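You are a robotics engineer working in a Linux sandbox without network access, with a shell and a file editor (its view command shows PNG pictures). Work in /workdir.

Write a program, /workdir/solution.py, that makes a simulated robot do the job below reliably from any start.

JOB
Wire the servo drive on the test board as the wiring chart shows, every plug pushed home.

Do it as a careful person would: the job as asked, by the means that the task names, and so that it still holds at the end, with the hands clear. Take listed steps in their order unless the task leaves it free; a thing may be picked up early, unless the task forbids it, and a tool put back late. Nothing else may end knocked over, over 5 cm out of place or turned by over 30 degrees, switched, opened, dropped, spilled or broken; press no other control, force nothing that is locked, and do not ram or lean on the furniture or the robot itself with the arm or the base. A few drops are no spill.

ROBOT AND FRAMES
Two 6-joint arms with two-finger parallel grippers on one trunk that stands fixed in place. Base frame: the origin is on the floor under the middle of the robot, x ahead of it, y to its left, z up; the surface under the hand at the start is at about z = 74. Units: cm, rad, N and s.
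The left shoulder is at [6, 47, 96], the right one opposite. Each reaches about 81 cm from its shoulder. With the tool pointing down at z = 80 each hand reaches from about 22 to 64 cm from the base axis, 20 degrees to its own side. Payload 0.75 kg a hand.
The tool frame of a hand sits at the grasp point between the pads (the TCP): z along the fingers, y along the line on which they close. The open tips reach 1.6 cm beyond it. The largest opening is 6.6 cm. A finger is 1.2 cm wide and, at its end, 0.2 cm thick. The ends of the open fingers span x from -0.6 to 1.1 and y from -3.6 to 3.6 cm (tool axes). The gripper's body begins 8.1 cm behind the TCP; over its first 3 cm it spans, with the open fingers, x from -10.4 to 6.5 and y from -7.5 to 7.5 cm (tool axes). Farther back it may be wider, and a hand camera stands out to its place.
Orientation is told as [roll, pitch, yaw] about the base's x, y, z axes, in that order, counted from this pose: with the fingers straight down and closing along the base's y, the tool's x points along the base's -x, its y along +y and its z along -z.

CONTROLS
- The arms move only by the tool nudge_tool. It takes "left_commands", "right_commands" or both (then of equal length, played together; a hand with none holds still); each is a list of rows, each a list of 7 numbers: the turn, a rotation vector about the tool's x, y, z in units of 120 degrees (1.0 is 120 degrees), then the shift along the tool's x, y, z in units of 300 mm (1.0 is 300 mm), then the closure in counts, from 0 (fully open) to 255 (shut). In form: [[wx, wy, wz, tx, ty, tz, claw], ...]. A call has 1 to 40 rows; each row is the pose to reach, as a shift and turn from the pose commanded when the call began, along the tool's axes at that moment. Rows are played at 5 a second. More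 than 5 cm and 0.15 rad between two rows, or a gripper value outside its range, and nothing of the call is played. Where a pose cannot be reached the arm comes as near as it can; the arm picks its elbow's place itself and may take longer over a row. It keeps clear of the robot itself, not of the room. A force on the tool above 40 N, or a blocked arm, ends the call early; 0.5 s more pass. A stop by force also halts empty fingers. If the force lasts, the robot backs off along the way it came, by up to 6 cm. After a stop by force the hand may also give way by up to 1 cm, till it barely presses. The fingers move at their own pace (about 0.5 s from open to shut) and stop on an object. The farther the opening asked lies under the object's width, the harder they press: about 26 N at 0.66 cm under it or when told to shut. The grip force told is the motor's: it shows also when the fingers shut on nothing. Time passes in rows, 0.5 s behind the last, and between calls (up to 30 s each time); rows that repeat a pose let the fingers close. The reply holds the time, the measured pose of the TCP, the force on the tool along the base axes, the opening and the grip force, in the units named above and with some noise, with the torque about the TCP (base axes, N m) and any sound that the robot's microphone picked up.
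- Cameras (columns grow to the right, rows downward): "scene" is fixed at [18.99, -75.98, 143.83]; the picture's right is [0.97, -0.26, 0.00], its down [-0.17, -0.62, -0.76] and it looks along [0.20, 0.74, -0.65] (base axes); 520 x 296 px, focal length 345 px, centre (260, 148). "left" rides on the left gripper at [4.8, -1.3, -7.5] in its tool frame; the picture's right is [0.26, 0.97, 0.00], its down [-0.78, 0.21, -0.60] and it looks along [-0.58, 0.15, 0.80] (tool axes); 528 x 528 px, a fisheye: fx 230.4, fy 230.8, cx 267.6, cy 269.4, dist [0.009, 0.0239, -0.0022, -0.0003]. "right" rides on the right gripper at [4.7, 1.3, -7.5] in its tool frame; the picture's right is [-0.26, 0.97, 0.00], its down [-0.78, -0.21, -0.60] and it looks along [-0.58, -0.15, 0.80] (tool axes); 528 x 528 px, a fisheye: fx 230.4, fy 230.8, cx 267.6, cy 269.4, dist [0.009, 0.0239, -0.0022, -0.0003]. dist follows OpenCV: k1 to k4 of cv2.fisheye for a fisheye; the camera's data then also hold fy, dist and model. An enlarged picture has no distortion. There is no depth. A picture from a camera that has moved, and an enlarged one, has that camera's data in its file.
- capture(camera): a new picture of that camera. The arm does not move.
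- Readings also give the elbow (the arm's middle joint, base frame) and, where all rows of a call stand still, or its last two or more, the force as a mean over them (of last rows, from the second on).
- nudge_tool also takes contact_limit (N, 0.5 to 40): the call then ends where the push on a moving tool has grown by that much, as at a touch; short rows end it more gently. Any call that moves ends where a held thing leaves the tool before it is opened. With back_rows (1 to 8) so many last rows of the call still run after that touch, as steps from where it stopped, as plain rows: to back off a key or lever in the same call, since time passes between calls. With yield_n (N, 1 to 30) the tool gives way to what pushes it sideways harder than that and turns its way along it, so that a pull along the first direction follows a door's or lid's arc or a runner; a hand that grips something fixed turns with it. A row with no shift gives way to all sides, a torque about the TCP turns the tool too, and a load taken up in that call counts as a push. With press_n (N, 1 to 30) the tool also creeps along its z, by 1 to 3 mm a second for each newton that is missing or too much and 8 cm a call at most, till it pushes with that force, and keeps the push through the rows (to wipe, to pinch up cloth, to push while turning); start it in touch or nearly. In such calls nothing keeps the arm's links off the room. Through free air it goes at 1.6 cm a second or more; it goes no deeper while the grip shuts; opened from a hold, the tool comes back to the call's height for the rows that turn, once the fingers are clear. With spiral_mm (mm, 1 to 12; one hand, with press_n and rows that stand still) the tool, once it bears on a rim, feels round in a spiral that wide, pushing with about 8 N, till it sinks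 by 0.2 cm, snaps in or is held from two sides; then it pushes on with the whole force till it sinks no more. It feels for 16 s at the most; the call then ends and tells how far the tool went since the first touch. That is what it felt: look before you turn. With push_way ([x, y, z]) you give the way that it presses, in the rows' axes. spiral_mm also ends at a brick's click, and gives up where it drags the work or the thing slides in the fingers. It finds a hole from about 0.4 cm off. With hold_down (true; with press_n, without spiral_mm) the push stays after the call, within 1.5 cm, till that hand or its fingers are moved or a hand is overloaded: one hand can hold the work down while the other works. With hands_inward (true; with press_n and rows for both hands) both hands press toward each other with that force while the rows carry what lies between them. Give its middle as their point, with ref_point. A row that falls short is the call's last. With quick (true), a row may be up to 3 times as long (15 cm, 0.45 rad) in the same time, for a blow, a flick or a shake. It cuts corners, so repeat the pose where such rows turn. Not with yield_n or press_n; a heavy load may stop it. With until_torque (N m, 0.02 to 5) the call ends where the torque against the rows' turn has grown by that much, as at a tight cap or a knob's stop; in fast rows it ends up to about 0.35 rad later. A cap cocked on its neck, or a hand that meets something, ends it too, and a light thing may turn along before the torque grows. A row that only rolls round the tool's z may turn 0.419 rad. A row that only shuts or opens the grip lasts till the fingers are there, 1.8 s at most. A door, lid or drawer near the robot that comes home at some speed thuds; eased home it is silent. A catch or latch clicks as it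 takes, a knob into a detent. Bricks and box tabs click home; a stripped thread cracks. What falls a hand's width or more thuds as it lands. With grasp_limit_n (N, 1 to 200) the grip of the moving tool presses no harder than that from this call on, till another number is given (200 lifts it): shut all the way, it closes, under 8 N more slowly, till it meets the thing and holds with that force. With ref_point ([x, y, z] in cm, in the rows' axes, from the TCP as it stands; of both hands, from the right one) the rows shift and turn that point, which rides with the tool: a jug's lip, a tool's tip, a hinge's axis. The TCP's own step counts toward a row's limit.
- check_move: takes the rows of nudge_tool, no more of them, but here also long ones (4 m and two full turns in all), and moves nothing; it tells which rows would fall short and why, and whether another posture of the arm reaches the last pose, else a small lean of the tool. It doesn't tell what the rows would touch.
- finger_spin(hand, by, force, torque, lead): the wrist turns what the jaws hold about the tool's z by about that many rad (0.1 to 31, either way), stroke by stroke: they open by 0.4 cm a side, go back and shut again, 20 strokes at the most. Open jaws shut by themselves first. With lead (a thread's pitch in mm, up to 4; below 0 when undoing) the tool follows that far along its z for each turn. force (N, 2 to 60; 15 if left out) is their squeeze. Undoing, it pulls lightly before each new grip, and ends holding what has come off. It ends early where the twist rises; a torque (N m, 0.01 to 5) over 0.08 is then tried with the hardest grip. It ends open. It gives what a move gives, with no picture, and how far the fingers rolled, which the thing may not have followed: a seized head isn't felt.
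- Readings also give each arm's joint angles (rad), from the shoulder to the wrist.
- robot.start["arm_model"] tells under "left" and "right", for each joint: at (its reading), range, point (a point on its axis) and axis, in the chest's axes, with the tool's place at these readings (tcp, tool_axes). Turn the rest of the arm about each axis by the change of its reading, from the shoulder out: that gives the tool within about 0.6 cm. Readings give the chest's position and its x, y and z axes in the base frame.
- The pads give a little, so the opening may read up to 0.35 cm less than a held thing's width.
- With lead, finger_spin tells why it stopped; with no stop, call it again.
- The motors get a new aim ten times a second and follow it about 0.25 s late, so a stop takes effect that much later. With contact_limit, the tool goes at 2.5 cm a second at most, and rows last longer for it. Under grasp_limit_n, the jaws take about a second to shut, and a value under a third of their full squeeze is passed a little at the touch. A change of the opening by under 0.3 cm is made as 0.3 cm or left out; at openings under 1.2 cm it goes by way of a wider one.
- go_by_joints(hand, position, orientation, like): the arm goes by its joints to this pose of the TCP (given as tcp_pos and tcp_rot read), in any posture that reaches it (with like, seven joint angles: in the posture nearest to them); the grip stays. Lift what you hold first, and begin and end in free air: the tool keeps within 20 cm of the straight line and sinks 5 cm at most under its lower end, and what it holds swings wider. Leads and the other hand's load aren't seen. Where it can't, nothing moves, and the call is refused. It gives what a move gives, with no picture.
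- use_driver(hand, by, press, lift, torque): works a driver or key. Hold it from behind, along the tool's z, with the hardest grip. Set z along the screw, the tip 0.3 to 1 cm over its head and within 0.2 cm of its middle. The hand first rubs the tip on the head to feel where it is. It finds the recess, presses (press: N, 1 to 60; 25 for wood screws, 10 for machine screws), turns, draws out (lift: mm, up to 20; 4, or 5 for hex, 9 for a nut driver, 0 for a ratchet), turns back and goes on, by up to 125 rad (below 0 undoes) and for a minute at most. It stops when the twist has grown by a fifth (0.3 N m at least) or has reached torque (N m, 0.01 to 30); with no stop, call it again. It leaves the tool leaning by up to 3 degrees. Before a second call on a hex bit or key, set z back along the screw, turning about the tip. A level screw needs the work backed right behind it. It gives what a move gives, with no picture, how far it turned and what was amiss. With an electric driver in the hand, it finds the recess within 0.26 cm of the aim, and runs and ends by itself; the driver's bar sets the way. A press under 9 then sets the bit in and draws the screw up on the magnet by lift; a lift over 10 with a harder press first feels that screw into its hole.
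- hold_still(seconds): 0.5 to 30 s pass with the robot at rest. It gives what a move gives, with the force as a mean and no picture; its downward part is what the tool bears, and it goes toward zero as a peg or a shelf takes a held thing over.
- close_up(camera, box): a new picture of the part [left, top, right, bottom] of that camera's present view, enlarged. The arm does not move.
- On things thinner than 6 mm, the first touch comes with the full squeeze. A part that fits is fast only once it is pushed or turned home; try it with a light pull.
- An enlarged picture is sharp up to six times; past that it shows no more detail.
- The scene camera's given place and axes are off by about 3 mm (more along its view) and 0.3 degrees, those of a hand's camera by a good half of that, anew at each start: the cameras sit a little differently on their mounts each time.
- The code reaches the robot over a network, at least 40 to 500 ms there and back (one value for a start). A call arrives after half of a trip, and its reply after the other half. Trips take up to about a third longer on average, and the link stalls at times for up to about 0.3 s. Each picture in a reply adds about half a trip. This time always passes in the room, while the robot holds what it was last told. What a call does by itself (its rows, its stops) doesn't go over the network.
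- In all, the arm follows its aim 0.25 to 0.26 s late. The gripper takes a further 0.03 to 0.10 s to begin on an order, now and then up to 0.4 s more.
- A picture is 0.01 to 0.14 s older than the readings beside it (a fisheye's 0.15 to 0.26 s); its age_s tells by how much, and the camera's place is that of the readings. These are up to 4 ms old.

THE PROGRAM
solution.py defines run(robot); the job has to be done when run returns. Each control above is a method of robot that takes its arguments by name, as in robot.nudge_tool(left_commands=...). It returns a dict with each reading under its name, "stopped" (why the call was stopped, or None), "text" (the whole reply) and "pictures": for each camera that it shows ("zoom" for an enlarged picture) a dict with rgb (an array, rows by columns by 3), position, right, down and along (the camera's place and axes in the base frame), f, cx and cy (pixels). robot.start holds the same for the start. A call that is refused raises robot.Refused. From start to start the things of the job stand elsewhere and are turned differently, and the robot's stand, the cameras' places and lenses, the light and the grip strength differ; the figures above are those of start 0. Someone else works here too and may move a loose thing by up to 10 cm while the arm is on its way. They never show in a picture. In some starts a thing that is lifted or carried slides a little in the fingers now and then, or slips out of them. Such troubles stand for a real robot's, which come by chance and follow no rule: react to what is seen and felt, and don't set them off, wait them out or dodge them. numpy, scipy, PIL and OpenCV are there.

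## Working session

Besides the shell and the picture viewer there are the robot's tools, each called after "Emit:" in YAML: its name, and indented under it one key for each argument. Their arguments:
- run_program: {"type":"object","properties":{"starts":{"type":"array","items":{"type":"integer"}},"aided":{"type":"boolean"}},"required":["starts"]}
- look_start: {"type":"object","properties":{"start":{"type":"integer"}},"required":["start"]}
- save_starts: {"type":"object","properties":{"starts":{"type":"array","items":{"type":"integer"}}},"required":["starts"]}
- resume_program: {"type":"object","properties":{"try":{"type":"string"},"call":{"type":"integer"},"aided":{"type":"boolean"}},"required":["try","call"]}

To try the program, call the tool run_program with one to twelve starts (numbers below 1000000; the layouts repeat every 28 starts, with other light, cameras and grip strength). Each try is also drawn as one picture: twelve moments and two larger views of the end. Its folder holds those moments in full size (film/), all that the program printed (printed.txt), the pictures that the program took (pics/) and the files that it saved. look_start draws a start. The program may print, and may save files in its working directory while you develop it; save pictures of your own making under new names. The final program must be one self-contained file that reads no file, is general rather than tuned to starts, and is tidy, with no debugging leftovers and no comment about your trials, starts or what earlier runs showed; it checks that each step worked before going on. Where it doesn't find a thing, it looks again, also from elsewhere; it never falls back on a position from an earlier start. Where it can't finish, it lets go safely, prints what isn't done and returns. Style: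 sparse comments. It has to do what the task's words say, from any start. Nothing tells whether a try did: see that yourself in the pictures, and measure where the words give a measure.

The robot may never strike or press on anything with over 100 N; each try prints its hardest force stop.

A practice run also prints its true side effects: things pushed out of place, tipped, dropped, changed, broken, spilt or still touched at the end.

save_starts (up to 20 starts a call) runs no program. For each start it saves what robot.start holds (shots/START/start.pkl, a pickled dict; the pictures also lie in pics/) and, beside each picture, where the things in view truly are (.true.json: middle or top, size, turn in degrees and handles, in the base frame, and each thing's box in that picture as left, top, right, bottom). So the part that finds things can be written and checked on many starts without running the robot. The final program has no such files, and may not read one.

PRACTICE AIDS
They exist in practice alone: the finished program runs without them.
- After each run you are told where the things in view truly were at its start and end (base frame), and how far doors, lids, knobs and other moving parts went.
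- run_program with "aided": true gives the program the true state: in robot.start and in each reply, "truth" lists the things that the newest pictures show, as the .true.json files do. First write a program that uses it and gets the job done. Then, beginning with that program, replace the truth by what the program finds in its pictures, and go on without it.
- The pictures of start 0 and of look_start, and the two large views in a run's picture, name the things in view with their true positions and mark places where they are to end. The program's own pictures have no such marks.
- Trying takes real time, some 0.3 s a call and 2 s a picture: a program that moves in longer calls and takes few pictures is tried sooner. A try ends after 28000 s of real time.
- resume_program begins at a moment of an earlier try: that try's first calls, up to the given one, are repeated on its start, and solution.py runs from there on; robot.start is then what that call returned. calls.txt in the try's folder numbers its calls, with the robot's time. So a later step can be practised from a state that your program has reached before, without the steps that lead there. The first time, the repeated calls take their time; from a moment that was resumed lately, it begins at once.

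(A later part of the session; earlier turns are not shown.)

```bash
cd /workdir && cat src/g_job.py
```

```text
# ---------------------------------------------------------------- the job

# Sideways and upward offsets (cm) with which a socket is tried, one after the other.
FEELERS = [(0, 0), (0, 0), (0, 0.2), (0, -0.2), (0.2, 0), (-0.2, 0)]
# Inner leads come before those whose loops would lie round them.
ORDER = ["POWER", "SENSOR", "PEDAL", "KEYS", "LAMP"]
PUSHES = [12, 15, 18, 21, 24, 27, 37]
HOME = TIP - 0.14
PATIENCE = 14


class Job:
    def __init__(self, robot):
        self.robot, self.cal = robot, Calibration()
        self.arms = [Arm(robot, hand, self.cal) for hand in SIDE]
        self.arms[0].partner, self.arms[1].partner = self.arms[::-1]
        self.planner = Planner(self.cal)
        self.leads = self.planner.leads
        self.troubles = (Trouble, robot.Refused)
        self.troubles = Exception  #DEV
        self.chance = np.random.default_rng(0)
        self.latched = set()
        # Counted for each socket:
        self.tries, self.misses, self.tows, self.relays, self.turns, self.reseats = (Counter() for _ in range(6))

    # ------------------------------------------------------------ looking

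    def look_from(self, arm, T):
        """A placed picture from that pose, and the socket marks that it shows."""
        arm.travel(T, HIGH, settle=2)
        view = arm.look()
        return view, self.cal.observe(view)

    def view_from(self, arm, x, base_y, z, yaw=0.0, lean=0.0):
        arm.claw = claw_for(OPEN)
        return self.look_from(arm, tool_pose(self.planner.spot(x, base_y * arm.side, z), yaw * arm.side, lean))[0]

    def park(self, arm):
        return self.view_from(arm, -7, 35, 22)

    def clear_for(self, arm):
        """Parks the other arm if it is still out."""
        there = arm.partner.pose()[:3, 3]
        if there[2] < 19 or abs(apply(self.cal.board(), there)[1]) < 30:
            self.park(arm.partner)

    def nearer_arm(self, T):
        arm = min(self.arms, key=lambda arm: arm.extension(T))
        self.clear_for(arm)
        arm.claw = claw_for(OPEN)
        return arm

    def prepare(self):
        """Calibrates both arms on the socket labels and reads the chart."""
        for arm in self.arms:
            arm.jump(inverse(self.cal.board()) @ tool_pose([30, 35 * arm.side, 98], 0, 0.3))
        colours = None
        for arm in self.arms:
            for place in ([31, 8, 94], [28, 14, 96], [33, 2, 92], [30, 20, 94]):
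                arm.move(inverse(self.cal.board()) @ tool_pose(np.multiply(place, [1, arm.side, 1]), 0, 0.9), settle=2)
                if self.cal.acquire(arm.look()):
                    break
            else:
                raise Trouble("the board was not found")
            views = [arm.last] + [self.view_from(arm, *pose) for pose in (
                (-14, 5, 10, 0, 0.8), (-12, 10, 7, 0, 0.45), (-15, 18, 9, 0.8, 0.45), (-13, 18, 9, -0.9, 0.45))]
            for view in views:
                colours = colours or read_chart(view)
            for base_y in (14, 22, 8, 28, 2) * 2:
                colours = colours or read_chart(self.view_from(arm, -14, base_y, 14, 0, 1.0))
            self.park(arm)
        if not colours:
            raise Trouble("the chart could not be read")
        say(self.cal.x[:4], '\n', self.cal.x[4:21], '\n', self.cal.x[21:])  #DEV
        self.leads += [Lead(word, colour) for word, colour in colours.items()]

    def survey(self):
        views = []
        for arm in self.arms:
            self.clear_for(arm)
            views += [self.view_from(arm, -7, 12, 22), self.park(arm)]
        return Survey(views, self.leads)

    def search(self, lead, end):
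        """Looks from close by for a plug at the end of a lead's course."""
        T = tool_pose([np.clip(end[0], -20, -4) - 1, end[1], HIGH + 2], 0, 0.25)
        view, _ = self.look_from(self.nearer_arm(T), T)
        shapes = [lead] + [Lead(lead.word, lead.colour, True)] * lead.flat
        found = distinct([plug for shape in shapes for plug in find_plugs(view, shape)])
        say('NB search', [round(s, 2) for s, _ in found])  #DEV
        return next((lead.lying(*P[:2, 3], bearing(P)) for _, P in found if distance(P[:3, 3], end) < 5), None)

    def examine(self, arm, lead, y, T):
        """Depth and pitch of the plug in the socket at y, as seen from T; zeros if there is none."""
        wide, marks = self.look_from(arm, T)
        view = arm.zoom(wide, [-1.8, y, 0], 60)
        view.maps["black"] = -3 * np.log(cv2.GaussianBlur(grey_of(view), (0, 0), 1.5) + 15)
        P, agreement = best_fit(view, lead, [plugged(y), plugged(y, 0.5)], [0.4, 0.03, 0.03, 0, 0.05, 0.04], 0.3, pivot=NOSE)
        hole_shows = (SOCKETS.index((lead.word, y)), 2) in marks
        say('examine', lead.colour, y, lead.filled.get(y), step_between(plugged(y), P), round(agreement, 2), int(hole_shows), true(arm, lead, y * EY))  #DEV
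        note(word=lead.word, P=inverse(view.T) @ P, txt=f'{agreement:.2f}', socket=y)  #DEV
        if hole_shows or agreement < 0.3:
            return 0.0, 0.0
        # The outline looks a little small, and a rear end that seems too low also seems too far in.
        pitch = step_between(plugged(y), P)[4]
        return max(apply(P, NOSE * EX)[0] + 1.9 * pitch - 0.07, 0.1), pitch + 0.025

    def depths(self, lead, y):
        """How deep a plug sits in the socket at y, as seen from one place after another."""
        for x in (-4, -6, -5):
            T = tool_pose([x, y, HIGH], 0, 0.5)
            yield self.examine(self.nearer_arm(T), lead, y, T)[0]

    def looks_home(self, y, depth):
        return y in self.latched and depth > HOME - 0.04 * self.reseats[y]

    def inspect(self):
        """Looks at every plug that counts as home; tells whether they all are."""
        fine = True
        for y, lead in sorted((y, lead) for lead in self.leads for y, home in lead.filled.items() if home):
            if not any(self.looks_home(y, depth) for depth in self.depths(lead, y)):
                say('NB not home', lead.colour, y)  #DEV
                fine = lead.filled[y] = False
        for arm in self.arms:
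            arm.popped = False
        return fine

    # ------------------------------------------------------------ on the table

    def sight(self, view, lead, P):
        """Refines the pose of a plug that lies near P, flat or on its edge."""
        fits = []
        for shape in [lead] + [Lead(lead.word, lead.colour, True)] * (lead.width > 2):
            Q, agreement = fit_plug(view, shape, shape.lying(*P[:2, 3], bearing(P)), [0.5, 0.5, 0.1, 0, 0.03, 0.2], 0.7)
            fits.append((plug_scores(view, shape, Q[None])[0] + 0.5 * agreement - 0.15 * (shape is not lead), Q))
        score, Q = max(fits, key=lambda fit: fit[0])
        say('close', step_between(P, Q), [round(f[0], 2) for f in fits])  #DEV
        note(word=lead.word, P=inverse(view.T) @ Q, txt=f'{score:.2f}')  #DEV
        if score < 0.45:
            raise Trouble("the plug is not where it was seen")
        return Q

    def clear_grip(self, arm, view, lead, P, grip, y, usable):
        """Shifts the grip along the plug to where no other lead is in the fingers' way."""
        others = [other for other in self.leads if other is not lead]
        across = np.linspace(-1, 1, 7) * lead.width / 2
        beside = lead.width / 2 + np.array([0.25, 0.5, 0.75])
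        choices = []
        for along in (-0.55, -0.1, -1.0, 0.35):
            xs = along + np.linspace(-0.8, 0.8, 9)
            on_top = share_of(view, others, apply(P, patch(xs, 0.6 * across) + 0.8 * EZ))
            arch = apply(P, patch(np.linspace(along - 0.8, NOSE, 20), 1.4 * across) + 0.8 * EZ)
            arch[:, 2] = np.maximum(arch[:, 2], TABLE * ramp(arch[:, 0], -6, -17))
            above = 1.5 * share_of(view, [other for other in others if other.filled], arch)
            next_to = share_of(view, others, apply(P, patch(xs, np.r_[beside, -beside]) - 0.3 * EZ))
            choice = grip.changed(along=along, gap=0.3 * (next_to > 0.08))
            if usable(choice):
                choices.append((on_top + above + 0.3 * next_to + 0.02 * abs(along + 0.5),
                                on_top + above + max(next_to - 0.2, 0), choice))
            say('  along', along, np.array([on_top, above, next_to]), usable(choice))  #DEV
        if not choices:
            raise Trouble("the plug is out of reach")
        _, covered, choice = min(choices, key=lambda choice: choice[0])
        if covered > 0.05 * max(self.tows[y], 2):
            raise Entangled("another lead lies over the plug")
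        return choice

    def pick(self, arm, lead, P, grip, y, direct):
        """Takes the plug that lies near P and lifts it; returns its frame on the tool."""

        def usable(choice):
            return self.planner.can_take(arm, lead, P, choice) and (
                not direct or self.planner.cost(arm, lead, y, choice) < np.inf)

        self.clear_for(arm)
        arm.claw = claw_for(lead.width + grip.play)
        for _ in range(3):
            view, _ = self.look_from(arm, shifted(grip.on(lead, P), 5 * EZ))
            Q = self.sight(view, lead, P)
            moved = step_between(P, Q)
            P = lead.lying(Q[0, 3], Q[1, 3], bearing(Q))
            grip = grip if usable(grip) else next(filter(usable, GRIPS), grip)
            if np.abs(moved[:2]).max() < 0.8 and abs(moved[5]) < 0.2:
                break
        grip = self.clear_grip(arm, view, lead, P, grip, y, usable)
        T = grip.on(lead, P)
        arm.claw = claw_for(lead.width + grip.play)
        arm.move(shifted(T, 2.5 * EZ), T, shift=1.5)
        say('down', step_between(T, arm.pose()), 'dz', round(arm.pose()[2, 3] - T[2, 3], 2), arm.force(), arm.stopped)  #DEV
        if arm.stopped or arm.pose()[2, 3] - T[2, 3] + grip.gap > 0.9:
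            raise Entangled("the fingers came down on something")
        arm.grip(0)
        say('grip', arm.width(), arm.stopped)  #DEV
        if not lead.height - 0.3 < arm.width() < lead.width - 0.05 + lead.flat * (0.08 + abs(grip.tilt)):
            raise Trouble("the fingers did not close on the plug alone")
        held = inverse(grip.offset(lead))
        held[[0, 2], 3] = apply(inverse(arm.pose()), Q[:3, 3])[[0, 2]]
        back = shifted(T, 1.5 * EZ - 2.5 * P[:3, 0])
        if not self.planner.fits(arm, back, lead.width):
            back = shifted(T, 1.5 * EZ)
        arm.move(shifted(T, 0.7 * EZ), back, shifted(back, 5 * EZ))
        self.check_hold(arm, lead)
        return held

    def check_hold(self, arm, lead):
        if arm.width() < lead.height - 0.4:
            raise Trouble("the plug has slipped out")
        if arm.stopped:
            raise Entangled("the hand was stopped")

    def holds_more(self, arm, lead, held):
        """Whether another lead has come up with the plug: it stays beside it in the picture while the hand moves."""
        area = apply(held, grid((-4.5, 1.4, -0.6), -EY, EX, 28, 75, 0.1))
        colours = [other.colour for other in self.leads if other is not lead]

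        def seen_beside():
            view, points = arm.look(), apply(arm.pose(), area)
            seen = [view.sample(points, np.minimum(view.maps[colour], cord(view, colour)))[0] for colour in colours]
            return ramp(np.stack(seen, -1), 0.35, 0.7) * view.past_fingers(points)[..., None]

        here, seen = arm.pose(), seen_beside()
        for way in (1, -1):
            T = shifted(here, 2.5 * way * here[:3, 1] * [1, 1, 0] + EZ)
            if seen.sum((0, 1)).max() > 25 and self.planner.fits(arm, T, lead.width):
                say('NB beside', colours[seen.sum((0, 1)).argmax()], round(seen.sum((0, 1)).max()))  #DEV
                arm.move(T, settle=2)
                seen = np.minimum(seen, cv2.dilate(seen_beside(), np.ones((5, 5))))
        return seen.sum((0, 1)).max() > 25

    def lay_down(self, arm, lead, T):
        arm.travel(shifted(T, 3 * EZ), HIGH - 2, settle=0)
        arm.move(shifted(T, 0.15 * EZ), shift=1.5)
        arm.grip(arm.width() + 1.3)
        arm.move(shifted(T, -1.5 * T[:3, 2]), shifted(T, 6 * EZ - 1.5 * T[:3, 2]), settle=0)

    def put_back(self, arm, lead, held, places):
        """Lays the plug on the first of these places that the arm reaches."""
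        T = next((Q @ inverse(held) for Q in places if self.planner.can_lay(arm, lead, Q @ inverse(held))), None)
        if T is None:
            raise Trouble("no place to lay the plug")
        self.lay_down(arm, lead, T)

    def turn_over(self, arm, lead, held, places, y):
        """Lays a plug that stood on its edge onto its broad side."""
        self.turns[y] += 1
        for Q in places:
            T = Q @ rolled(0.95 * (-1) ** self.turns[y] * arm.side) @ inverse(held)
            T = shifted(T, (TABLE - apply(T, hand_points(arm.width() + 1.3))[:, 2].min()) * EZ)
            if self.planner.can_lay(arm, lead, T) and self.cal.joints(arm.hand, T)[4] > 0.2:
                say('NB turn over', Q[:2, 3], round(bearing(Q), 2))  #DEV
                return self.lay_down(arm, lead, T)
        raise Trouble("no place to turn the plug over")

    def draw_out(self, arm, lead, held, survey):
        """Pulls a lead lengthwise to its own side, so that its far plug comes out from under the others."""
        inner, far = lead.sockets[1] * lead.side, survey.courses[lead][0, 1] * lead.side
        strands = [at * lead.side for other in self.leads for at in other.filled if far - 4 < at * lead.side < inner]
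        if survey.overlaid(lead) and far < inner - 6:
            strands.append(inner - 6)
        x = np.clip(survey.courses[lead][:, 0].mean(), -20, -10)
        for short in range(0, 20, 2) if strands else ():
            y = lead.side * (max(strands) + 5 + lead.span - short)
            T = frame(turn(EZ * lead.side), [x, y, 2.0]) @ inverse(held)
            if self.planner.fits(arm, T, lead.width):
                say('NB draw', round(y), short)  #DEV
                return arm.travel(T, 2.0)

    def tow(self, survey, lead, y):
        """Pinches the lead and pulls its plug out into the open."""
        self.tows[y] += 1
        self.misses[y] = 0
        plan = self.planner.towing(self.arms, survey.pulls(lead, y, self.chance))
        if plan is None:
            raise Trouble("the cord is out of reach")
        arm, T, shift, opening = plan
        say('PLAN', lead.colour, y, arm.hand, '[TOW direct', T[:2, 3], round(heading(T), 2), shift[:2], 'end', survey.courses[lead][-1, :2])  #DEV
        self.clear_for(arm)
        arm.claw = claw_for(opening)
        view, _ = self.look_from(arm, shifted(T, 5 * EZ))
        offsets = np.linspace(-2, 2, 41)
        points = apply(T, patch(np.linspace(-0.3, 1.3, 9), offsets) + 1.3 * EZ)
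        seen = view.sample(points[None], cord(view, lead.colour))[0].reshape(9, -1).mean(0)
        best = np.argmax(gaussian_filter1d(seen, 2) - 0.08 * np.abs(offsets))
        if seen[best] < 0.15:
            raise Trouble("the cord is not where it was seen")
        end, T = shifted(T, shift), shifted(T, offsets[best] * T[:3, 1])
        arm.move(shifted(T, 4 * EZ), T, shift=1.5)
        arm.grip(0)
        say('grip', arm.width(), arm.stopped, offsets[best], seen[best])  #DEV
        if arm.width() < opening - 1:
            lift = EZ * (2 if arm.width() < 0.5 else 0.6)
            arm.move(shifted(T, lift), shifted(end, lift), shifted(end, 0.3 * EZ), shift=1.5)
        self.let_go(arm)

    def let_go(self, arm):
        """Opens the fingers and lifts the hand clear."""
        if arm.claw == 255:
            arm.grip(arm.width() + 1.2)
        here = arm.pose()
        arm.move(shifted(here, EZ * max(HIGH - here[2, 3], 0)), settle=0)

    # ------------------------------------------------------------ at the sockets

    def in_hand(self, arm, lead, held):
        """Measures where the plug sits in the fingers, against the labels where they show."""
        wide = arm.look()
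        self.cal.observe(wide)
        tool = arm.pose()
        expected = (tool if arm.mount is None else wide.T @ inverse(arm.mount)) @ held
        view = arm.zoom(wide, apply(expected, 0.3 * EX), 68)
        starts = [stepped(expected, [0, 0, up, 0, pitch, 0]) for up, pitch in ((0, 0), (0, 0.11), (0.3, -0.11))]
        P, _ = best_fit(view, lead, starts, [0.4, 0.06, 0.3, 0.03 * lead.flat, 0.1, 0.03], 0.4, lead.flat)
        say('in hand', step_between(expected, P), round(_, 2), 0, arm.width())  #DEV
        note(word=lead.word, P=inverse(view.T) @ P, txt=f'{_:.2f}', board=P, held=held)  #DEV
        # Seen from behind, a pitch looks larger than it is, and the tip higher and farther out.
        nose = stepped(P, [NOSE - 0.07, 0, 0, 0, 0.016 - 0.1 * step_between(expected, P)[4], 0])
        return inverse(tool) @ stepped(nose, [-NOSE, 0, 0, 0, 0, 0])

    def plug_in(self, arm, lead, taken, y):
        held = taken
        self.latched.discard(y)
        arm.snapped, arm.off = False, np.zeros(3)
        say('EXP', round(arm.extension(plugged(y) @ inverse(held)), 1))  #DEV
        for number, feeler in enumerate(FEELERS):
            if number < 2:
                arm.move(plugged(y, -2.5, 1.0) @ inverse(held), plugged(y, -2.0) @ inverse(held), shift=1.0, settle=2)
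                self.check_hold(arm, lead)
                held = self.in_hand(arm, lead, taken)
            hole = y * EY + np.r_[0, feeler]
            if self.enter(arm, lead, held, hole):
                return self.seat(arm, lead, held, y, hole)
            arm.move(shifted(arm.pose(), -2.2 * EX), shift=0.6, settle=0)
            self.check_hold(arm, lead)
            arm.regain_aim()
        raise Trouble("the plug does not go in")

    def enter(self, arm, lead, held, hole):
        """Runs the tip up to the hole and pushes lightly; tells whether it has gone in."""

        def tool(depth, up=0.0):
            return plugged(hole[1], depth, hole[2] + up) @ inverse(held)

        def depth():
            return apply(arm.pose() @ held, NOSE * EX)[0]

        tip = lambda: apply(arm.pose() @ held, NOSE * EX) - hole  #DEV
        arm.tell = lambda: say('  run', tip(), true(arm, lead, hole))  #DEV
        arm.run_up(tool(-2.5, 1.0), tool(-1.5), tool(-0.45))
        arm.move(shifted(tool(0.1), arm.off), shift=0.3)
        say('  in', tip(), true(arm, lead, hole))  #DEV
        for force, least in ((4, -1), (8, 0.0), (12, 0.1), (15, 0.25)):
            stopped = arm.bear(tool(0.2), hole, force * EX)
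            say(f'  E{force}', tip(), np.round(arm.push()), true(arm, lead, hole), extra(arm) or '')  #DEV
            if stopped or not least < depth() < 0.3:
                break
        say('enter', force, round(depth(), 2))  #DEV
        return arm.snapped or depth() > 0.25

    def drive(self, arm, lead, held, hole, forces):
        """Pushes or pulls a plug in its socket with these forces in turn, straight and without side force."""
        aside, up = 0.0, 0.0
        for force in forces:
            nose, middle = apply(arm.pose() @ held, [NOSE * EX, -0.5 * EX]) - hole
            if arm.snapped or not arm.aim_known or not 0 < nose[0] < TIP + 0.6:
                break
            aside = np.clip(aside - 0.4 * arm.push()[1] * (force > PUSHES[0]), -6, 6)
            up = np.clip(up - 0.6 * middle[2], -0.4, 0.4)
            P = plugged(hole[1] + np.clip(middle[1], -0.2, 0.2), nose[0], hole[2] + up)
            arm.bear(P @ inverse(held), hole, force * EX + aside * EY)
            say(f'  F{force}', *(apply(arm.pose() @ held, [NOSE * EX, -0.5 * EX]) - hole), np.round(arm.push()), true(arm, lead, hole), round(aside), str(extra(arm) or '')[:40])  #DEV
            used = force  #DEV
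        say('push', locals().get('used', 0), round(apply(arm.pose() @ held, NOSE * EX)[0], 2), 'SNAP' * arm.snapped)  #DEV
        for force in [19] * (arm.snapped and arm.push()[0] < 19) + [0]:
            if arm.aim_known:
                arm.bear(arm.pose(), hole, force * EX)
                say(f'  G{force}', np.round(arm.push()), true(arm, lead, hole), str(extra(arm) or '')[:40])  #DEV
        return apply(arm.pose() @ held, NOSE * EX)[0]

    def seat(self, arm, lead, held, y, hole):
        """Pushes ever harder till the plug snaps home; then lets go."""
        lead.filled[y] = False
        self.drive(arm, lead, held, hole, PUSHES[:-2] if y in self.latched else PUSHES)
        here = arm.pose()
        arm.grip(lead.width + 1.3)
        arm.move(shifted(here, 2 * EZ - 0.3 * EX), shifted(here, HIGH * EZ - 2 * EX), settle=0)
        if arm.snapped:
            lead.filled[y] = True
            self.latched.add(y)

    def reseat(self, lead, y):
        """Takes hold of a plug that stands proud of its socket and pushes it home, or at times plugs it in anew."""
        self.reseats[y] += 1
        choices = [(self.planner.cost(arm, lead, y, grip) + 0.4 * self.chance.random(), arm, grip)
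                   for arm in self.arms for grip in (Grip(lean) for lean in (0.4, 0.5, 0.6, 0.72))]
        _, arm, grip = min(choices, key=lambda choice: choice[0])
        say('PLAN', lead.colour, y, arm.hand, [round(v, 2) for v in vars(grip).values()], 'direct RESEAT')  #DEV
        held = inverse(rolled(self.planner.pushing(arm, lead, y, grip.offset(lead))[1]) @ grip.offset(lead))
        self.clear_for(arm)
        arm.claw, arm.snapped, arm.off = claw_for(lead.width + 1.3), False, np.zeros(3)
        depth, pitch = self.examine(arm, lead, y, plugged(y, -1.0, 4.0) @ inverse(held))
        if not depth:
            del lead.filled[y]
            return
        if self.reseats[y] > 1 and self.looks_home(y, depth):
            lead.filled[y] = True
            return
        T = frame(turn(EY * pitch), [depth, y, 0]) @ plugged(0, 0) @ inverse(held)
        arm.tell = lambda: say('  run', (arm.pose() - T)[:3, 3], true(arm, lead, y * EY))  #DEV
        arm.run_up(shifted(T, 1.5 * EZ - 0.8 * EX), shifted(T, -0.8 * EX), T)
        arm.grip(0)
        say('grip', arm.width(), arm.stopped, true(arm, lead, y * EY))  #DEV
        arm.move(shifted(plugged(y, depth) @ inverse(held), arm.off))
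        if self.reseats[y] % 3 == 0 and self.drive(arm, lead, held, y * EY, -np.array(PUSHES) - 8) <= 0:
            say('NB pulled out')  #DEV
            del lead.filled[y]
            arm.move(plugged(y, -2.5) @ inverse(held), shift=0.6, settle=0)
            arm.regain_aim()
            return self.deliver(arm, lead, held, y, [lead.lying(-11, y, 0)])
        self.seat(arm, lead, held, y, y * EY)

    def deliver(self, arm, lead, held, y, places):
        """Plugs in what the hand holds before the socket, or else lays it down."""
        try:
            self.plug_in(arm, lead, held, y)
        except self.troubles:
            if y not in lead.filled and arm.width() > 1:
                self.put_back(arm, lead, held, places)
            raise

    # ------------------------------------------------------------ the order of things

    def urgency(self, survey, lead):
        """A lead that is begun comes first, then those that lie on top and in front."""
        tries = sum(self.tries[y] for y in lead.sockets)
        return (12 * len(lead.filled) - 3 * survey.overlaid(lead) - 0.5 * ORDER.index(lead.word)
                + 0.05 * survey.courses[lead][:, 0].mean() - 20 * (tries // 9))

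    def advance(self, leads):
        """Brings one plug into its socket, or nearer to that."""
        survey = self.survey()
        lead = max(leads, key=lambda lead: self.urgency(survey, lead))
        y = lead.free()[0]
        self.tries[y] += 1
        P = survey.next_plug(lead)
        say(' ', [(l.colour, len(survey.plugs[l]), survey.overlaid(l)) for l in leads], survey.courses[lead][-1, :2], survey.would_hook(lead, y))  #DEV
        if P is None:
            P = self.search(lead, survey.courses[lead][-1])
        if P is None:
            for at in lead.free():
                if any(self.depths(lead, at)):
                    say('NB found in socket', lead.colour, at)  #DEV
                    lead.filled[at] = False
                    return
        if P is None or self.misses[y] > 1 or self.tows[y] < 3 and survey.would_hook(lead, y):
            return self.tow(survey, lead, y)
        effort, grip, arm = min(((*self.planner.direct(arm, lead, P, y), arm) for arm in self.arms), key=lambda c: c[0])
        least = min(self.planner.cost(arm, lead, y, grip) for arm in self.arms for grip in PLAIN)
        say('   effort', y, round(effort, 2), round(least, 2))  #DEV
        Q = None
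        if effort > least + 1 + self.relays[y]:
            self.relays[y] += 1
            arm, grip, Q = self.planner.relay(self.arms, lead, P, y, survey.places(lead, P, y)) or (arm, grip, None)
        if grip is None:
            return self.tow(survey, lead, y)
        say('PLAN', lead.colour, y, arm.hand, [round(v, 2) for v in vars(grip).values()], 'direct' if Q is None else (Q[:2, 3], round(bearing(Q), 2)))  #DEV
        try:
            self.handle(survey, arm, lead, P, grip, y, Q)
        except self.troubles as trouble:
            self.misses[y] += 1 + isinstance(trouble, Entangled)
            raise

    def handle(self, survey, arm, lead, P, grip, y, Q):
        """Takes the plug at P to the place Q on the table or, without one, into the socket at y."""
        held = self.pick(arm, lead, P, grip, y, Q is None)
        try:
            if self.tows[y] < 4 and self.holds_more(arm, lead, held):
                raise Entangled("another lead has come up with the plug")
            if lead.flat and arm.width() < (lead.width + lead.height) / 2 - 0.11:
                return self.turn_over(arm, lead, held, survey.places(lead, P, y), y)
            if Q is not None:
                return self.put_back(arm, lead, held, [Q, *survey.places(lead, Q, y)])
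            if not lead.filled:
                self.draw_out(arm, lead, held, survey)
            level = held @ rolled(-self.planner.pushing(arm, lead, y, inverse(held))[1])
            arm.travel(plugged(y, -3.0, 3.0) @ inverse(level), HIGH - 1, settle=0)
        except self.troubles:
            if arm.width() > 1:
                self.put_back(arm, lead, held, [P, *survey.places(lead, P, y)])
            raise
        self.deliver(arm, lead, level, y, survey.places(lead, lead.lying(-12, y, 0), y))

    def step(self):
        """Does the next thing; tells whether there is more to do."""
        if any(arm.popped for arm in self.arms):
            self.inspect()
        for lead in self.leads:
            for y, home in lead.filled.items():
                if not home and self.reseats[y] < PATIENCE:
                    self.reseat(lead, y)
                    return True
        leads = [lead for lead in self.leads if lead.free() and self.tries[lead.free()[0]] < PATIENCE]
        if not leads:
            return not self.inspect()
        self.advance(leads)
        return True

    def work(self):
        for _ in range(90):
            if not checkpoint(self): return  #DEV
            try:
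                if not self.step():
                    return
            except self.troubles as trouble:
                say('TROUBLE', trouble, '' if isinstance(trouble, Trouble) else '\n' + traceback.format_exc())  #DEV
                self.withdraw()

    def withdraw(self):
        for arm in self.arms:
            try:
                self.let_go(arm)
                arm.aim_known = False
                self.park(arm)
            except self.troubles:
                pass


def run(robot):
    job = Job(robot)
    try:
        job.prepare()
        job.work()
    except job.troubles as trouble:
        print("Stopped:", trouble)
    job.withdraw()
    for lead in job.leads:
        for y in lead.sockets:
            if not lead.filled.get(y):
                print(f"Not done: the {lead.colour} lead is not home in a {lead.word} socket.")
```

```bash
cd /workdir && cat src/b_arm.py src/f_plan.py
```

```text
# ---------------------------------------------------------------- arms

ROW_SHIFT, ROW_TURN = 4.6, 0.14
JOINT_LOW = np.array([-2.9, -1.7, 0.42, -2.9, 0.09, -2.95])
JOINT_HIGH = np.array([2.9, 1.19, 2.95, 2.9, 2.12, 2.95])
STIFFNESS = np.array([100.0, 250.0, 270.0, 100.0, 230.0, 16.0])
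OPEN = 6.6


class Trouble(Exception):
    """A step did not work and has to be tried anew."""


class Entangled(Trouble):
    """Another lead is in the way."""


def claw_for(opening):
    return float(np.clip(255 * (1 - opening / OPEN), 0, 255))


def blend(A, B, share):
    return frame(turn(share * turn_of(B[:3, :3] @ A[:3, :3].T)) @ A[:3, :3], A[:3, 3] + share * (B[:3, 3] - A[:3, 3]))


def heading(T):
    """The yaw of a tool pose."""
    return np.arctan2(-T[0, 1], T[1, 1])


def line(A, B, shift, angle):
    step = step_between(A, B)
    n = int(max(1, np.ceil(np.linalg.norm(step[:3]) / shift), np.ceil(np.linalg.norm(step[3:]) / angle)))
    return [blend(A, B, k / n) for k in range(1, n + 1)]


class Arm:
    """Moves one arm in the board frame, leading each joint by the lag that its friction causes."""

    def __init__(self, robot, hand, calibration):
        self.robot, self.hand, self.cal, self.side = robot, hand, calibration, SIDE[hand]
        self.partner = None
        self.lose_aim(robot.start)
        self.claw = 0.0
        self.way = np.ones(6)
        self.gains = np.ones(3)
        self.last = None
        self.stopped, self.snapped, self.popped = None, False, False
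        self.off, self.drag = np.zeros(3), np.zeros(3)
        view, tool = View(robot.start["pictures"][hand], hand, None), read_pose(robot.start, hand)
        shift = seat_shift(view, tool)
        self.mount = None if shift is None else inverse(tool) @ stepped(view.read, np.r_[shift, 0, 0, 0])
        if shift is not None:
            calibration.set_seat(hand, shift)

    def lose_aim(self, reply):
        """After a stop the commanded pose is only roughly known, till the next jump."""
        self.reply, self.aim, self.aim_known = reply, read_pose(reply, self.hand), False
        self.goal = self.farthest = self.joints()

    def take(self, reply):
        self.reply = reply
        self.snapped |= "snap" in reply["text"]
        self.popped |= " pop" in reply["text"]
        self.stopped = reply["stopped"] or ("a row fell short" if "out of reach" in reply["text"] else None)
        if self.stopped:
            self.lose_aim(reply)
            self.partner.lose_aim(reply)
        return self.stopped

    def joints(self):
        rough, fine = read_joints(self.reply, self.hand), joints_for(self.hand, read_pose(self.reply, self.hand))
        return fine if fine is not None and np.abs(fine - rough).max() < 0.02 else rough

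    def pose(self):
        return self.cal.true(self.hand, self.joints(), read_pose(self.reply, self.hand))

    def width(self):
        return self.reply[self.hand + "_gripper_width"]

    def force(self):
        return self.cal.board()[:3, :3].T @ np.array(self.reply[self.hand + "_ft_force"])

    def reaches(self, T, spare=0.0):
        q = self.cal.joints(self.hand, T)
        return q is not None and (q > JOINT_LOW + spare).all() and (q < JOINT_HIGH - spare).all()

    def extension(self, T):
        """The distance from shoulder to wrist."""
        return np.linalg.norm(apply(self.cal.board() @ T, -19.97 * EZ) - SHOULDER * [1, self.side, 1])

    def near(self, P):
        """A quick test that rules out what is far beyond this arm's reach."""
        return np.linalg.norm(apply(self.cal.board(), P[:3, 3])[:2] - SHOULDER[:2] * [1, self.side]) < 75

    def lag(self, q, way):
        """How far each joint stops from its command after moving up (way 1) or down (way -1)."""
        shoulder, _, wrist, _ = links(self.hand, q)
        lifting = 0.0009 * np.linalg.norm((wrist - shoulder)[:2])
        return np.where(way > 0, [-0.003, 0.003, -0.003, -0.002, -0.003, -0.002],
                        [0.003, lifting, 0.013, 0.004, 0.004, 0.002])

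    def play(self, aims, **options):
        """Plays commanded poses of the base frame; returns why the robot stopped early, if it did."""
        poses, last = [], self.aim
        for aim in aims:
            poses += line(last, aim, ROW_SHIFT, ROW_TURN)
            last = aim
        for k in range(0, len(poses), 40):
            steps = [step_between(self.aim, T) for T in poses[k:k + 40]]
            rows = [[*map(float, s[3:] / (2 * np.pi / 3)), *map(float, s[:3] / 30), self.claw] for s in steps]
            if self.take(self.robot.nudge_tool(**{self.hand + "_commands": rows}, **options)):
                return self.stopped
            self.aim = poses[k:k + 40][-1]
        return None

    def command(self, T):
        q = self.cal.joints(self.hand, T)
        if q is None:
            raise Trouble("a pose is out of reach")
        ahead = (q - self.farthest) * self.way
        self.way = np.where(ahead < -0.005, -self.way, self.way)
        self.farthest = np.where((ahead > 0) | (ahead < -0.005), q, self.farthest)
        self.goal = q
        return q - self.lag(q, self.way)

    def move(self, *poses, shift=2.6, angle=0.11, settle=1, **options):
        path, last = [], self.cal.true(self.hand, self.goal, forward(self.hand, self.goal))
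        for T in poses:
            path += line(last, T, shift, angle)
            last = T
        return self.play([forward(self.hand, self.command(T)) for T in path + [last] * settle], **options)

    def run_up(self, *poses):
        """Repeats a short way till it ends on the spot; notes the offset that this takes, and the joints' drag."""
        for _ in range(4):
            self.move(*(shifted(T, self.off) for T in poses), shift=0.7)
            self.tell()  #DEV
            miss = (self.pose() - poses[-1])[:3, 3]
            if np.abs(miss[1:]).max() < 0.08 and abs(miss[0]) < 0.12:
                break
            self.off = np.clip(self.off - miss * (1 if np.abs(miss).max() > 0.15 else 0.5), -1, [0.25, 1, 1])
        self.drag = self.force()

    def push(self):
        """The force with which the tool pushes after a run-up."""
        return self.drag - self.force()

    def bear(self, T, point, force):
        """After a run-up, holds the tool at T while it pushes on that point with that force."""
        q, tip = self.cal.joints(self.hand, shifted(T, self.off)), apply(inverse(T), point)
        if q is None:
            raise Trouble("a pose is out of reach")
        self.goal = self.farthest = q
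        _, J = slopes(lambda angles: apply(forward(self.hand, angles), tip) / 100, q)
        bend = J.T @ self.cal.board()[:3, :3] @ force / STIFFNESS
        return self.play([forward(self.hand, q - self.lag(q, self.way) + bend)] * 2)

    def route(self, A, B):
        """Poses from A to B with the wrist on a straight line, turning the way that the joints allow."""
        wrists = [apply(T, -19.97 * EZ) for T in (A, B)]
        short = wrap(heading(B) - heading(A))
        for swing in (short, short - 2 * np.pi * np.sign(short)):
            unturned = frame(turn(-EZ * swing) @ B[:3, :3], B[:3, 3])
            n = int(max(2, abs(swing) / 0.1, np.linalg.norm(wrists[1] - wrists[0]) / 2.5))
            path = []
            for share in np.arange(n + 1) / n:
                R = turn(EZ * swing * share) @ blend(A, unturned, share)[:3, :3]
                path.append(frame(R, wrists[0] + share * (wrists[1] - wrists[0]) + 19.97 * R[:, 2]))
            joints = [self.cal.joints(self.hand, T) for T in path]
            if all(q is not None for q in joints) and np.abs(np.diff(joints, axis=0)).max() < 1:
                return path[1:]
        raise Trouble("no way to the next pose")

    def travel(self, T, height, **options):
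        """Goes to T by way of that height."""
        self.regain_aim()
        here = self.pose()
        A, B = (shifted(P, EZ * max(height - P[2, 3], 0)) for P in (here, T))
        stopped = self.move(A, *self.route(A, B), T, shift=3.5, angle=0.13, **options)
        if stopped:
            raise Entangled(stopped)

    def jump(self, T):
        """Goes by joints to a pose in free air, which also makes the commanded pose known."""
        q = self.cal.joints(self.hand, T)
        if q is None:
            raise Trouble("a pose is out of reach")
        aim = forward(self.hand, q)
        if not self.take(self.robot.go_by_joints(
                hand=self.hand, position=aim[:3, 3].tolist(), like=np.insert(q, 2, 0.0).tolist(),
                orientation=Rotation.from_matrix(aim[:3, :3] @ DOWN).as_euler("xyz").tolist())):
            self.aim, self.aim_known = aim, True
            self.goal = self.farthest = self.joints()

    def regain_aim(self):
        if not self.aim_known:
            self.jump(shifted(self.pose(), EZ))

    def grip(self, opening, **options):
        self.claw = claw_for(opening)
        return self.play([self.aim] * 2, **options)

    def look(self, centre=None, half=60):
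        """A new picture, or an enlarged one of the square around that pixel."""
        if centre is None:
            picture = self.robot.capture(camera=self.hand)["pictures"][self.hand]
        else:
            u, v = (int(c) for c in np.clip(centre, half, 528 - half))
            box = [u - half, v - half, u + half, v + half]
            picture = self.robot.close_up(camera=self.hand, box=box)["pictures"]["zoom"]
        view = View(picture, self.hand, self.joints(), self.width())
        view.T = self.cal.camera(view)
        view.seat = inverse(self.pose()) @ view.T
        gains = table_gains(view) if centre is None else None
        self.gains = self.gains if gains is None else gains
        view.maps = colour_maps(view.rgb, self.gains)
        self.last = view if centre is None else self.last
        return view

    def zoom(self, wide, point, half):
        """An enlarged picture round a point, placed like the wide one that was just taken."""
        view = self.look(wide.project(point), half)
        view.T = wide.T @ inverse(wide.read) @ view.read
        return view
# ---------------------------------------------------------------- planning

HIGH = 7.0
PLATFORM_FRONT, PLATFORM_TOP = 18.7, 86.0
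# What stands on the board: least x, least y, greatest y and top.
FIXTURES = [(-0.15, -39.0, 31.0, 3.5), (1.5, -13.0, 31.0, 5.4), (3.3, -38.0, -26.0, 15.2),
            (14.0, -45.0, 45.0, 30.0)]
FINGER = np.array([(x, y, z) for z, thick in zip(np.linspace(1.6, -5, 8), (0.1, 0.7, 1.3, 1.6, 1.9, 2.2, 2.5, 2.6))
                   for x in (0.1 - 0.364 * (1.6 - z), 1.0 + 0.333 * (1.6 - z)) for y in (0, thick)])
HAND = np.array([(x, y, -7.3) for x in (-2, 2) for y in np.linspace(-7.6, 7.6, 11)]
                + [(x, y, z) for x, z in ((6.6, -7), (-7, -9), (-10.3, -9.6), (-11.3, -12)) for y in (-2.6, 0, 2.6)])


def hand_points(opening):
    finger = FINGER + EY * opening / 2
    return np.r_[finger, finger * [1, -1, 1], HAND]


class Grip:
    """How the fingers take a plug: leaning along it, tilted round it, turned, and where along its body."""

    def __init__(self, lean, tilt=0.0, twist=0.0, along=-0.55, play=1.3, gap=0.0):
        self.lean, self.tilt, self.twist, self.along, self.play, self.gap = lean, tilt, twist, along, play, gap

    def changed(self, **values):
        return Grip(**{**vars(self), **values})

    def cost(self):
        return abs(self.lean - 0.5) + 3 * abs(self.tilt) + 2 * abs(np.sin(self.twist))

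    def offset(self, lead):
        """The tool's frame on the plug once the fingers have squared it."""
        sin, cos = np.sin(self.lean), np.cos(self.lean)
        lowest = self.gap - lead.height / 2 + (lead.width + self.play) / 2 * abs(np.sin(self.tilt))
        up = 1.6 * cos + sin + lowest / np.cos(self.tilt)
        way = np.sign(np.cos(self.twist))
        return tool_pose([self.along - way * (up * sin - 0.55) / cos, 0, up], np.pi * (way < 0), self.lean)

    def on(self, lead, P):
        """The tool's pose to take the plug that lies at P."""
        turned = turn(EZ * (bearing(P) + np.arctan(np.tan(self.twist)))) @ turn(EX * self.tilt)
        return frame(turned, P[:3, 3]) @ self.offset(lead)


GRIPS = sorted((Grip(lean, tilt, twist, play=0.9 if tilt else 1.3) for lean in (0.0, 0.15, 0.3, 0.4, 0.5, 0.6, 0.72)
                for tilt in (0, 0.13, -0.13, 0.25, -0.25, 0.38, -0.38) for twist in (0, 0.25, -0.25)), key=Grip.cost)
PLAIN = [grip for grip in GRIPS if not grip.tilt and not grip.twist]
REVERSED = [grip.changed(twist=np.pi) for grip in GRIPS if not grip.twist and grip.lean < 0.5]


class Planner:
    """Tells which poses and grips are within reach and clear of the furniture."""

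    def __init__(self, calibration):
        self.cal, self.leads = calibration, []

    def spot(self, x, base_y, z):
        B = self.cal.board()
        return np.array([x, (base_y - B[1, 3] - B[1, 0] * x) / B[1, 1], z])

    def fits(self, arm, T, opening, own=None, bend=0.14):
        """Whether the hand has room at T, the plug in the socket own aside, with the wrist bent at least that far."""
        if not arm.reaches(T, 0.03) or self.cal.joints(arm.hand, T)[4] < bend:
            return False
        points = hand_points(opening)
        x, y, z = apply(T, points).T
        plugs = [(-5.5, at - lead.width / 2 - 0.3, at + lead.width / 2 + 0.3, 1.1)
                 for lead in self.leads for at in lead.filled if at != own]
        if any(((x > front) & (y > low) & (y < high) & (z < top)).any() for front, low, high, top in FIXTURES + plugs):
            return False
        read = apply(forward(arm.hand, self.cal.joints(arm.hand, T)), points)
        return z.min() > TABLE - 0.4 and not ((read[:, 0] < PLATFORM_FRONT) & (read[:, 2] < PLATFORM_TOP)).any()

    def can_take(self, arm, lead, P, grip):
        T = grip.on(lead, P)
        return self.fits(arm, T, lead.width + grip.play) and arm.reaches(shifted(T, EZ * (HIGH - T[2, 3])))

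    def pushing(self, arm, lead, y, offset):
        """Cost and roll of the plug with which this arm best pushes it in at y; the cost is infinite if it can't."""
        choices = [(np.inf, 0.0)]
        for roll in (0.0,) if lead.flat else (0.0, 0.15 * arm.side, 0.3 * arm.side):
            poses = [plugged(y, depth, z) @ rolled(roll) @ offset for depth, z in ((TIP, 0), (-2.5, 0), (0, HIGH))]
            cost = 0.02 * max(arm.extension(poses[0]) - 50, 0) ** 2 + abs(roll) + 4 * max(0.28 - offset[0, 2], 0)
            if cost < min(choices)[0] and all(self.fits(arm, T, lead.width + 0.8, y, 0.25) for T in poses):
                choices.append((cost, roll))
        return min(choices)

    def cost(self, arm, lead, y, grip):
        return grip.cost() + self.pushing(arm, lead, y, grip.offset(lead))[0]

    def direct(self, arm, lead, P, y, grips=GRIPS):
        """Cost and best grip for this arm to both take the plug and push it into the socket at y."""
        best = (np.inf, None)
        for grip in grips if arm.near(P) and arm.near(plugged(y)) else ():
            if grip.cost() < best[0] and self.can_take(arm, lead, P, grip):
                best = min(best, (self.cost(arm, lead, y, grip), grip), key=lambda choice: choice[0])
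        return best

    def can_lay(self, arm, lead, T):
        return arm.near(T) and self.fits(arm, T, lead.width + 1.3) and arm.reaches(shifted(T, 9 * EZ))

    def relay(self, arms, lead, P, y, places):
        """Arm, grip and one of these places on the table from which the plug can then be plugged in."""
        costs = {(arm, grip): self.cost(arm, lead, y, grip) for arm in arms for grip in PLAIN}
        takers = [(arm, [grip for grip in PLAIN if costs[arm, grip] < min(costs.values()) + 0.4]) for arm in arms]
        givers = {}
        for grip in GRIPS + REVERSED:
            for arm in arms:
                kind = (arm, grip.lean, grip.twist > 3)
                if kind not in givers and arm.near(P) and self.can_take(arm, lead, P, grip):
                    givers[kind] = (arm, grip)
        for Q in places if givers else ():
            if any(all(self.direct(arm, lead, shifted(Q, -EY * arm.side * spare), y, grips)[1] for spare in (3, 0))
                   for arm, grips in takers if grips):
                for arm, grip in givers.values():
                    if self.can_lay(arm, lead, Q @ grip.offset(lead)):
                        return arm, grip, Q
        return None

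    def towing(self, arms, pulls):
        """Arm, pose for pinching the lead, shift and opening, for the first of these pulls that can be made."""
        for point, yaw, shift, opening in pulls:
            poses = [frame(turn(EZ * (yaw + flip)), [*point[:2], TABLE]) @ rolled(tilt)
                     @ tool_pose([0, 0, 1.6 * np.cos(lean) + np.sin(lean) + abs(tilt) / 2], 0, lean)
                     for lean in (0.15, 0.45) for flip in (0, np.pi) for tilt in (0, 0.22, -0.22)]
            options = [(arm.extension(T) + 8 * abs(heading(T)) + 100 * abs(T[2, 1]), arm, T) for T in poses for arm in arms]
            for _, arm, T in sorted(options, key=lambda option: option[0]):
                way = [shifted(T, by) for by in (0, 4 * EZ, 10 * EZ, shift, shift + 10 * EZ, shift / 2 + 2 * EZ)]
                if abs(heading(T)) < 2 and all(self.fits(arm, pose, opening, bend=0.2) for pose in way):
                    return arm, T, shift, opening
        return None
```

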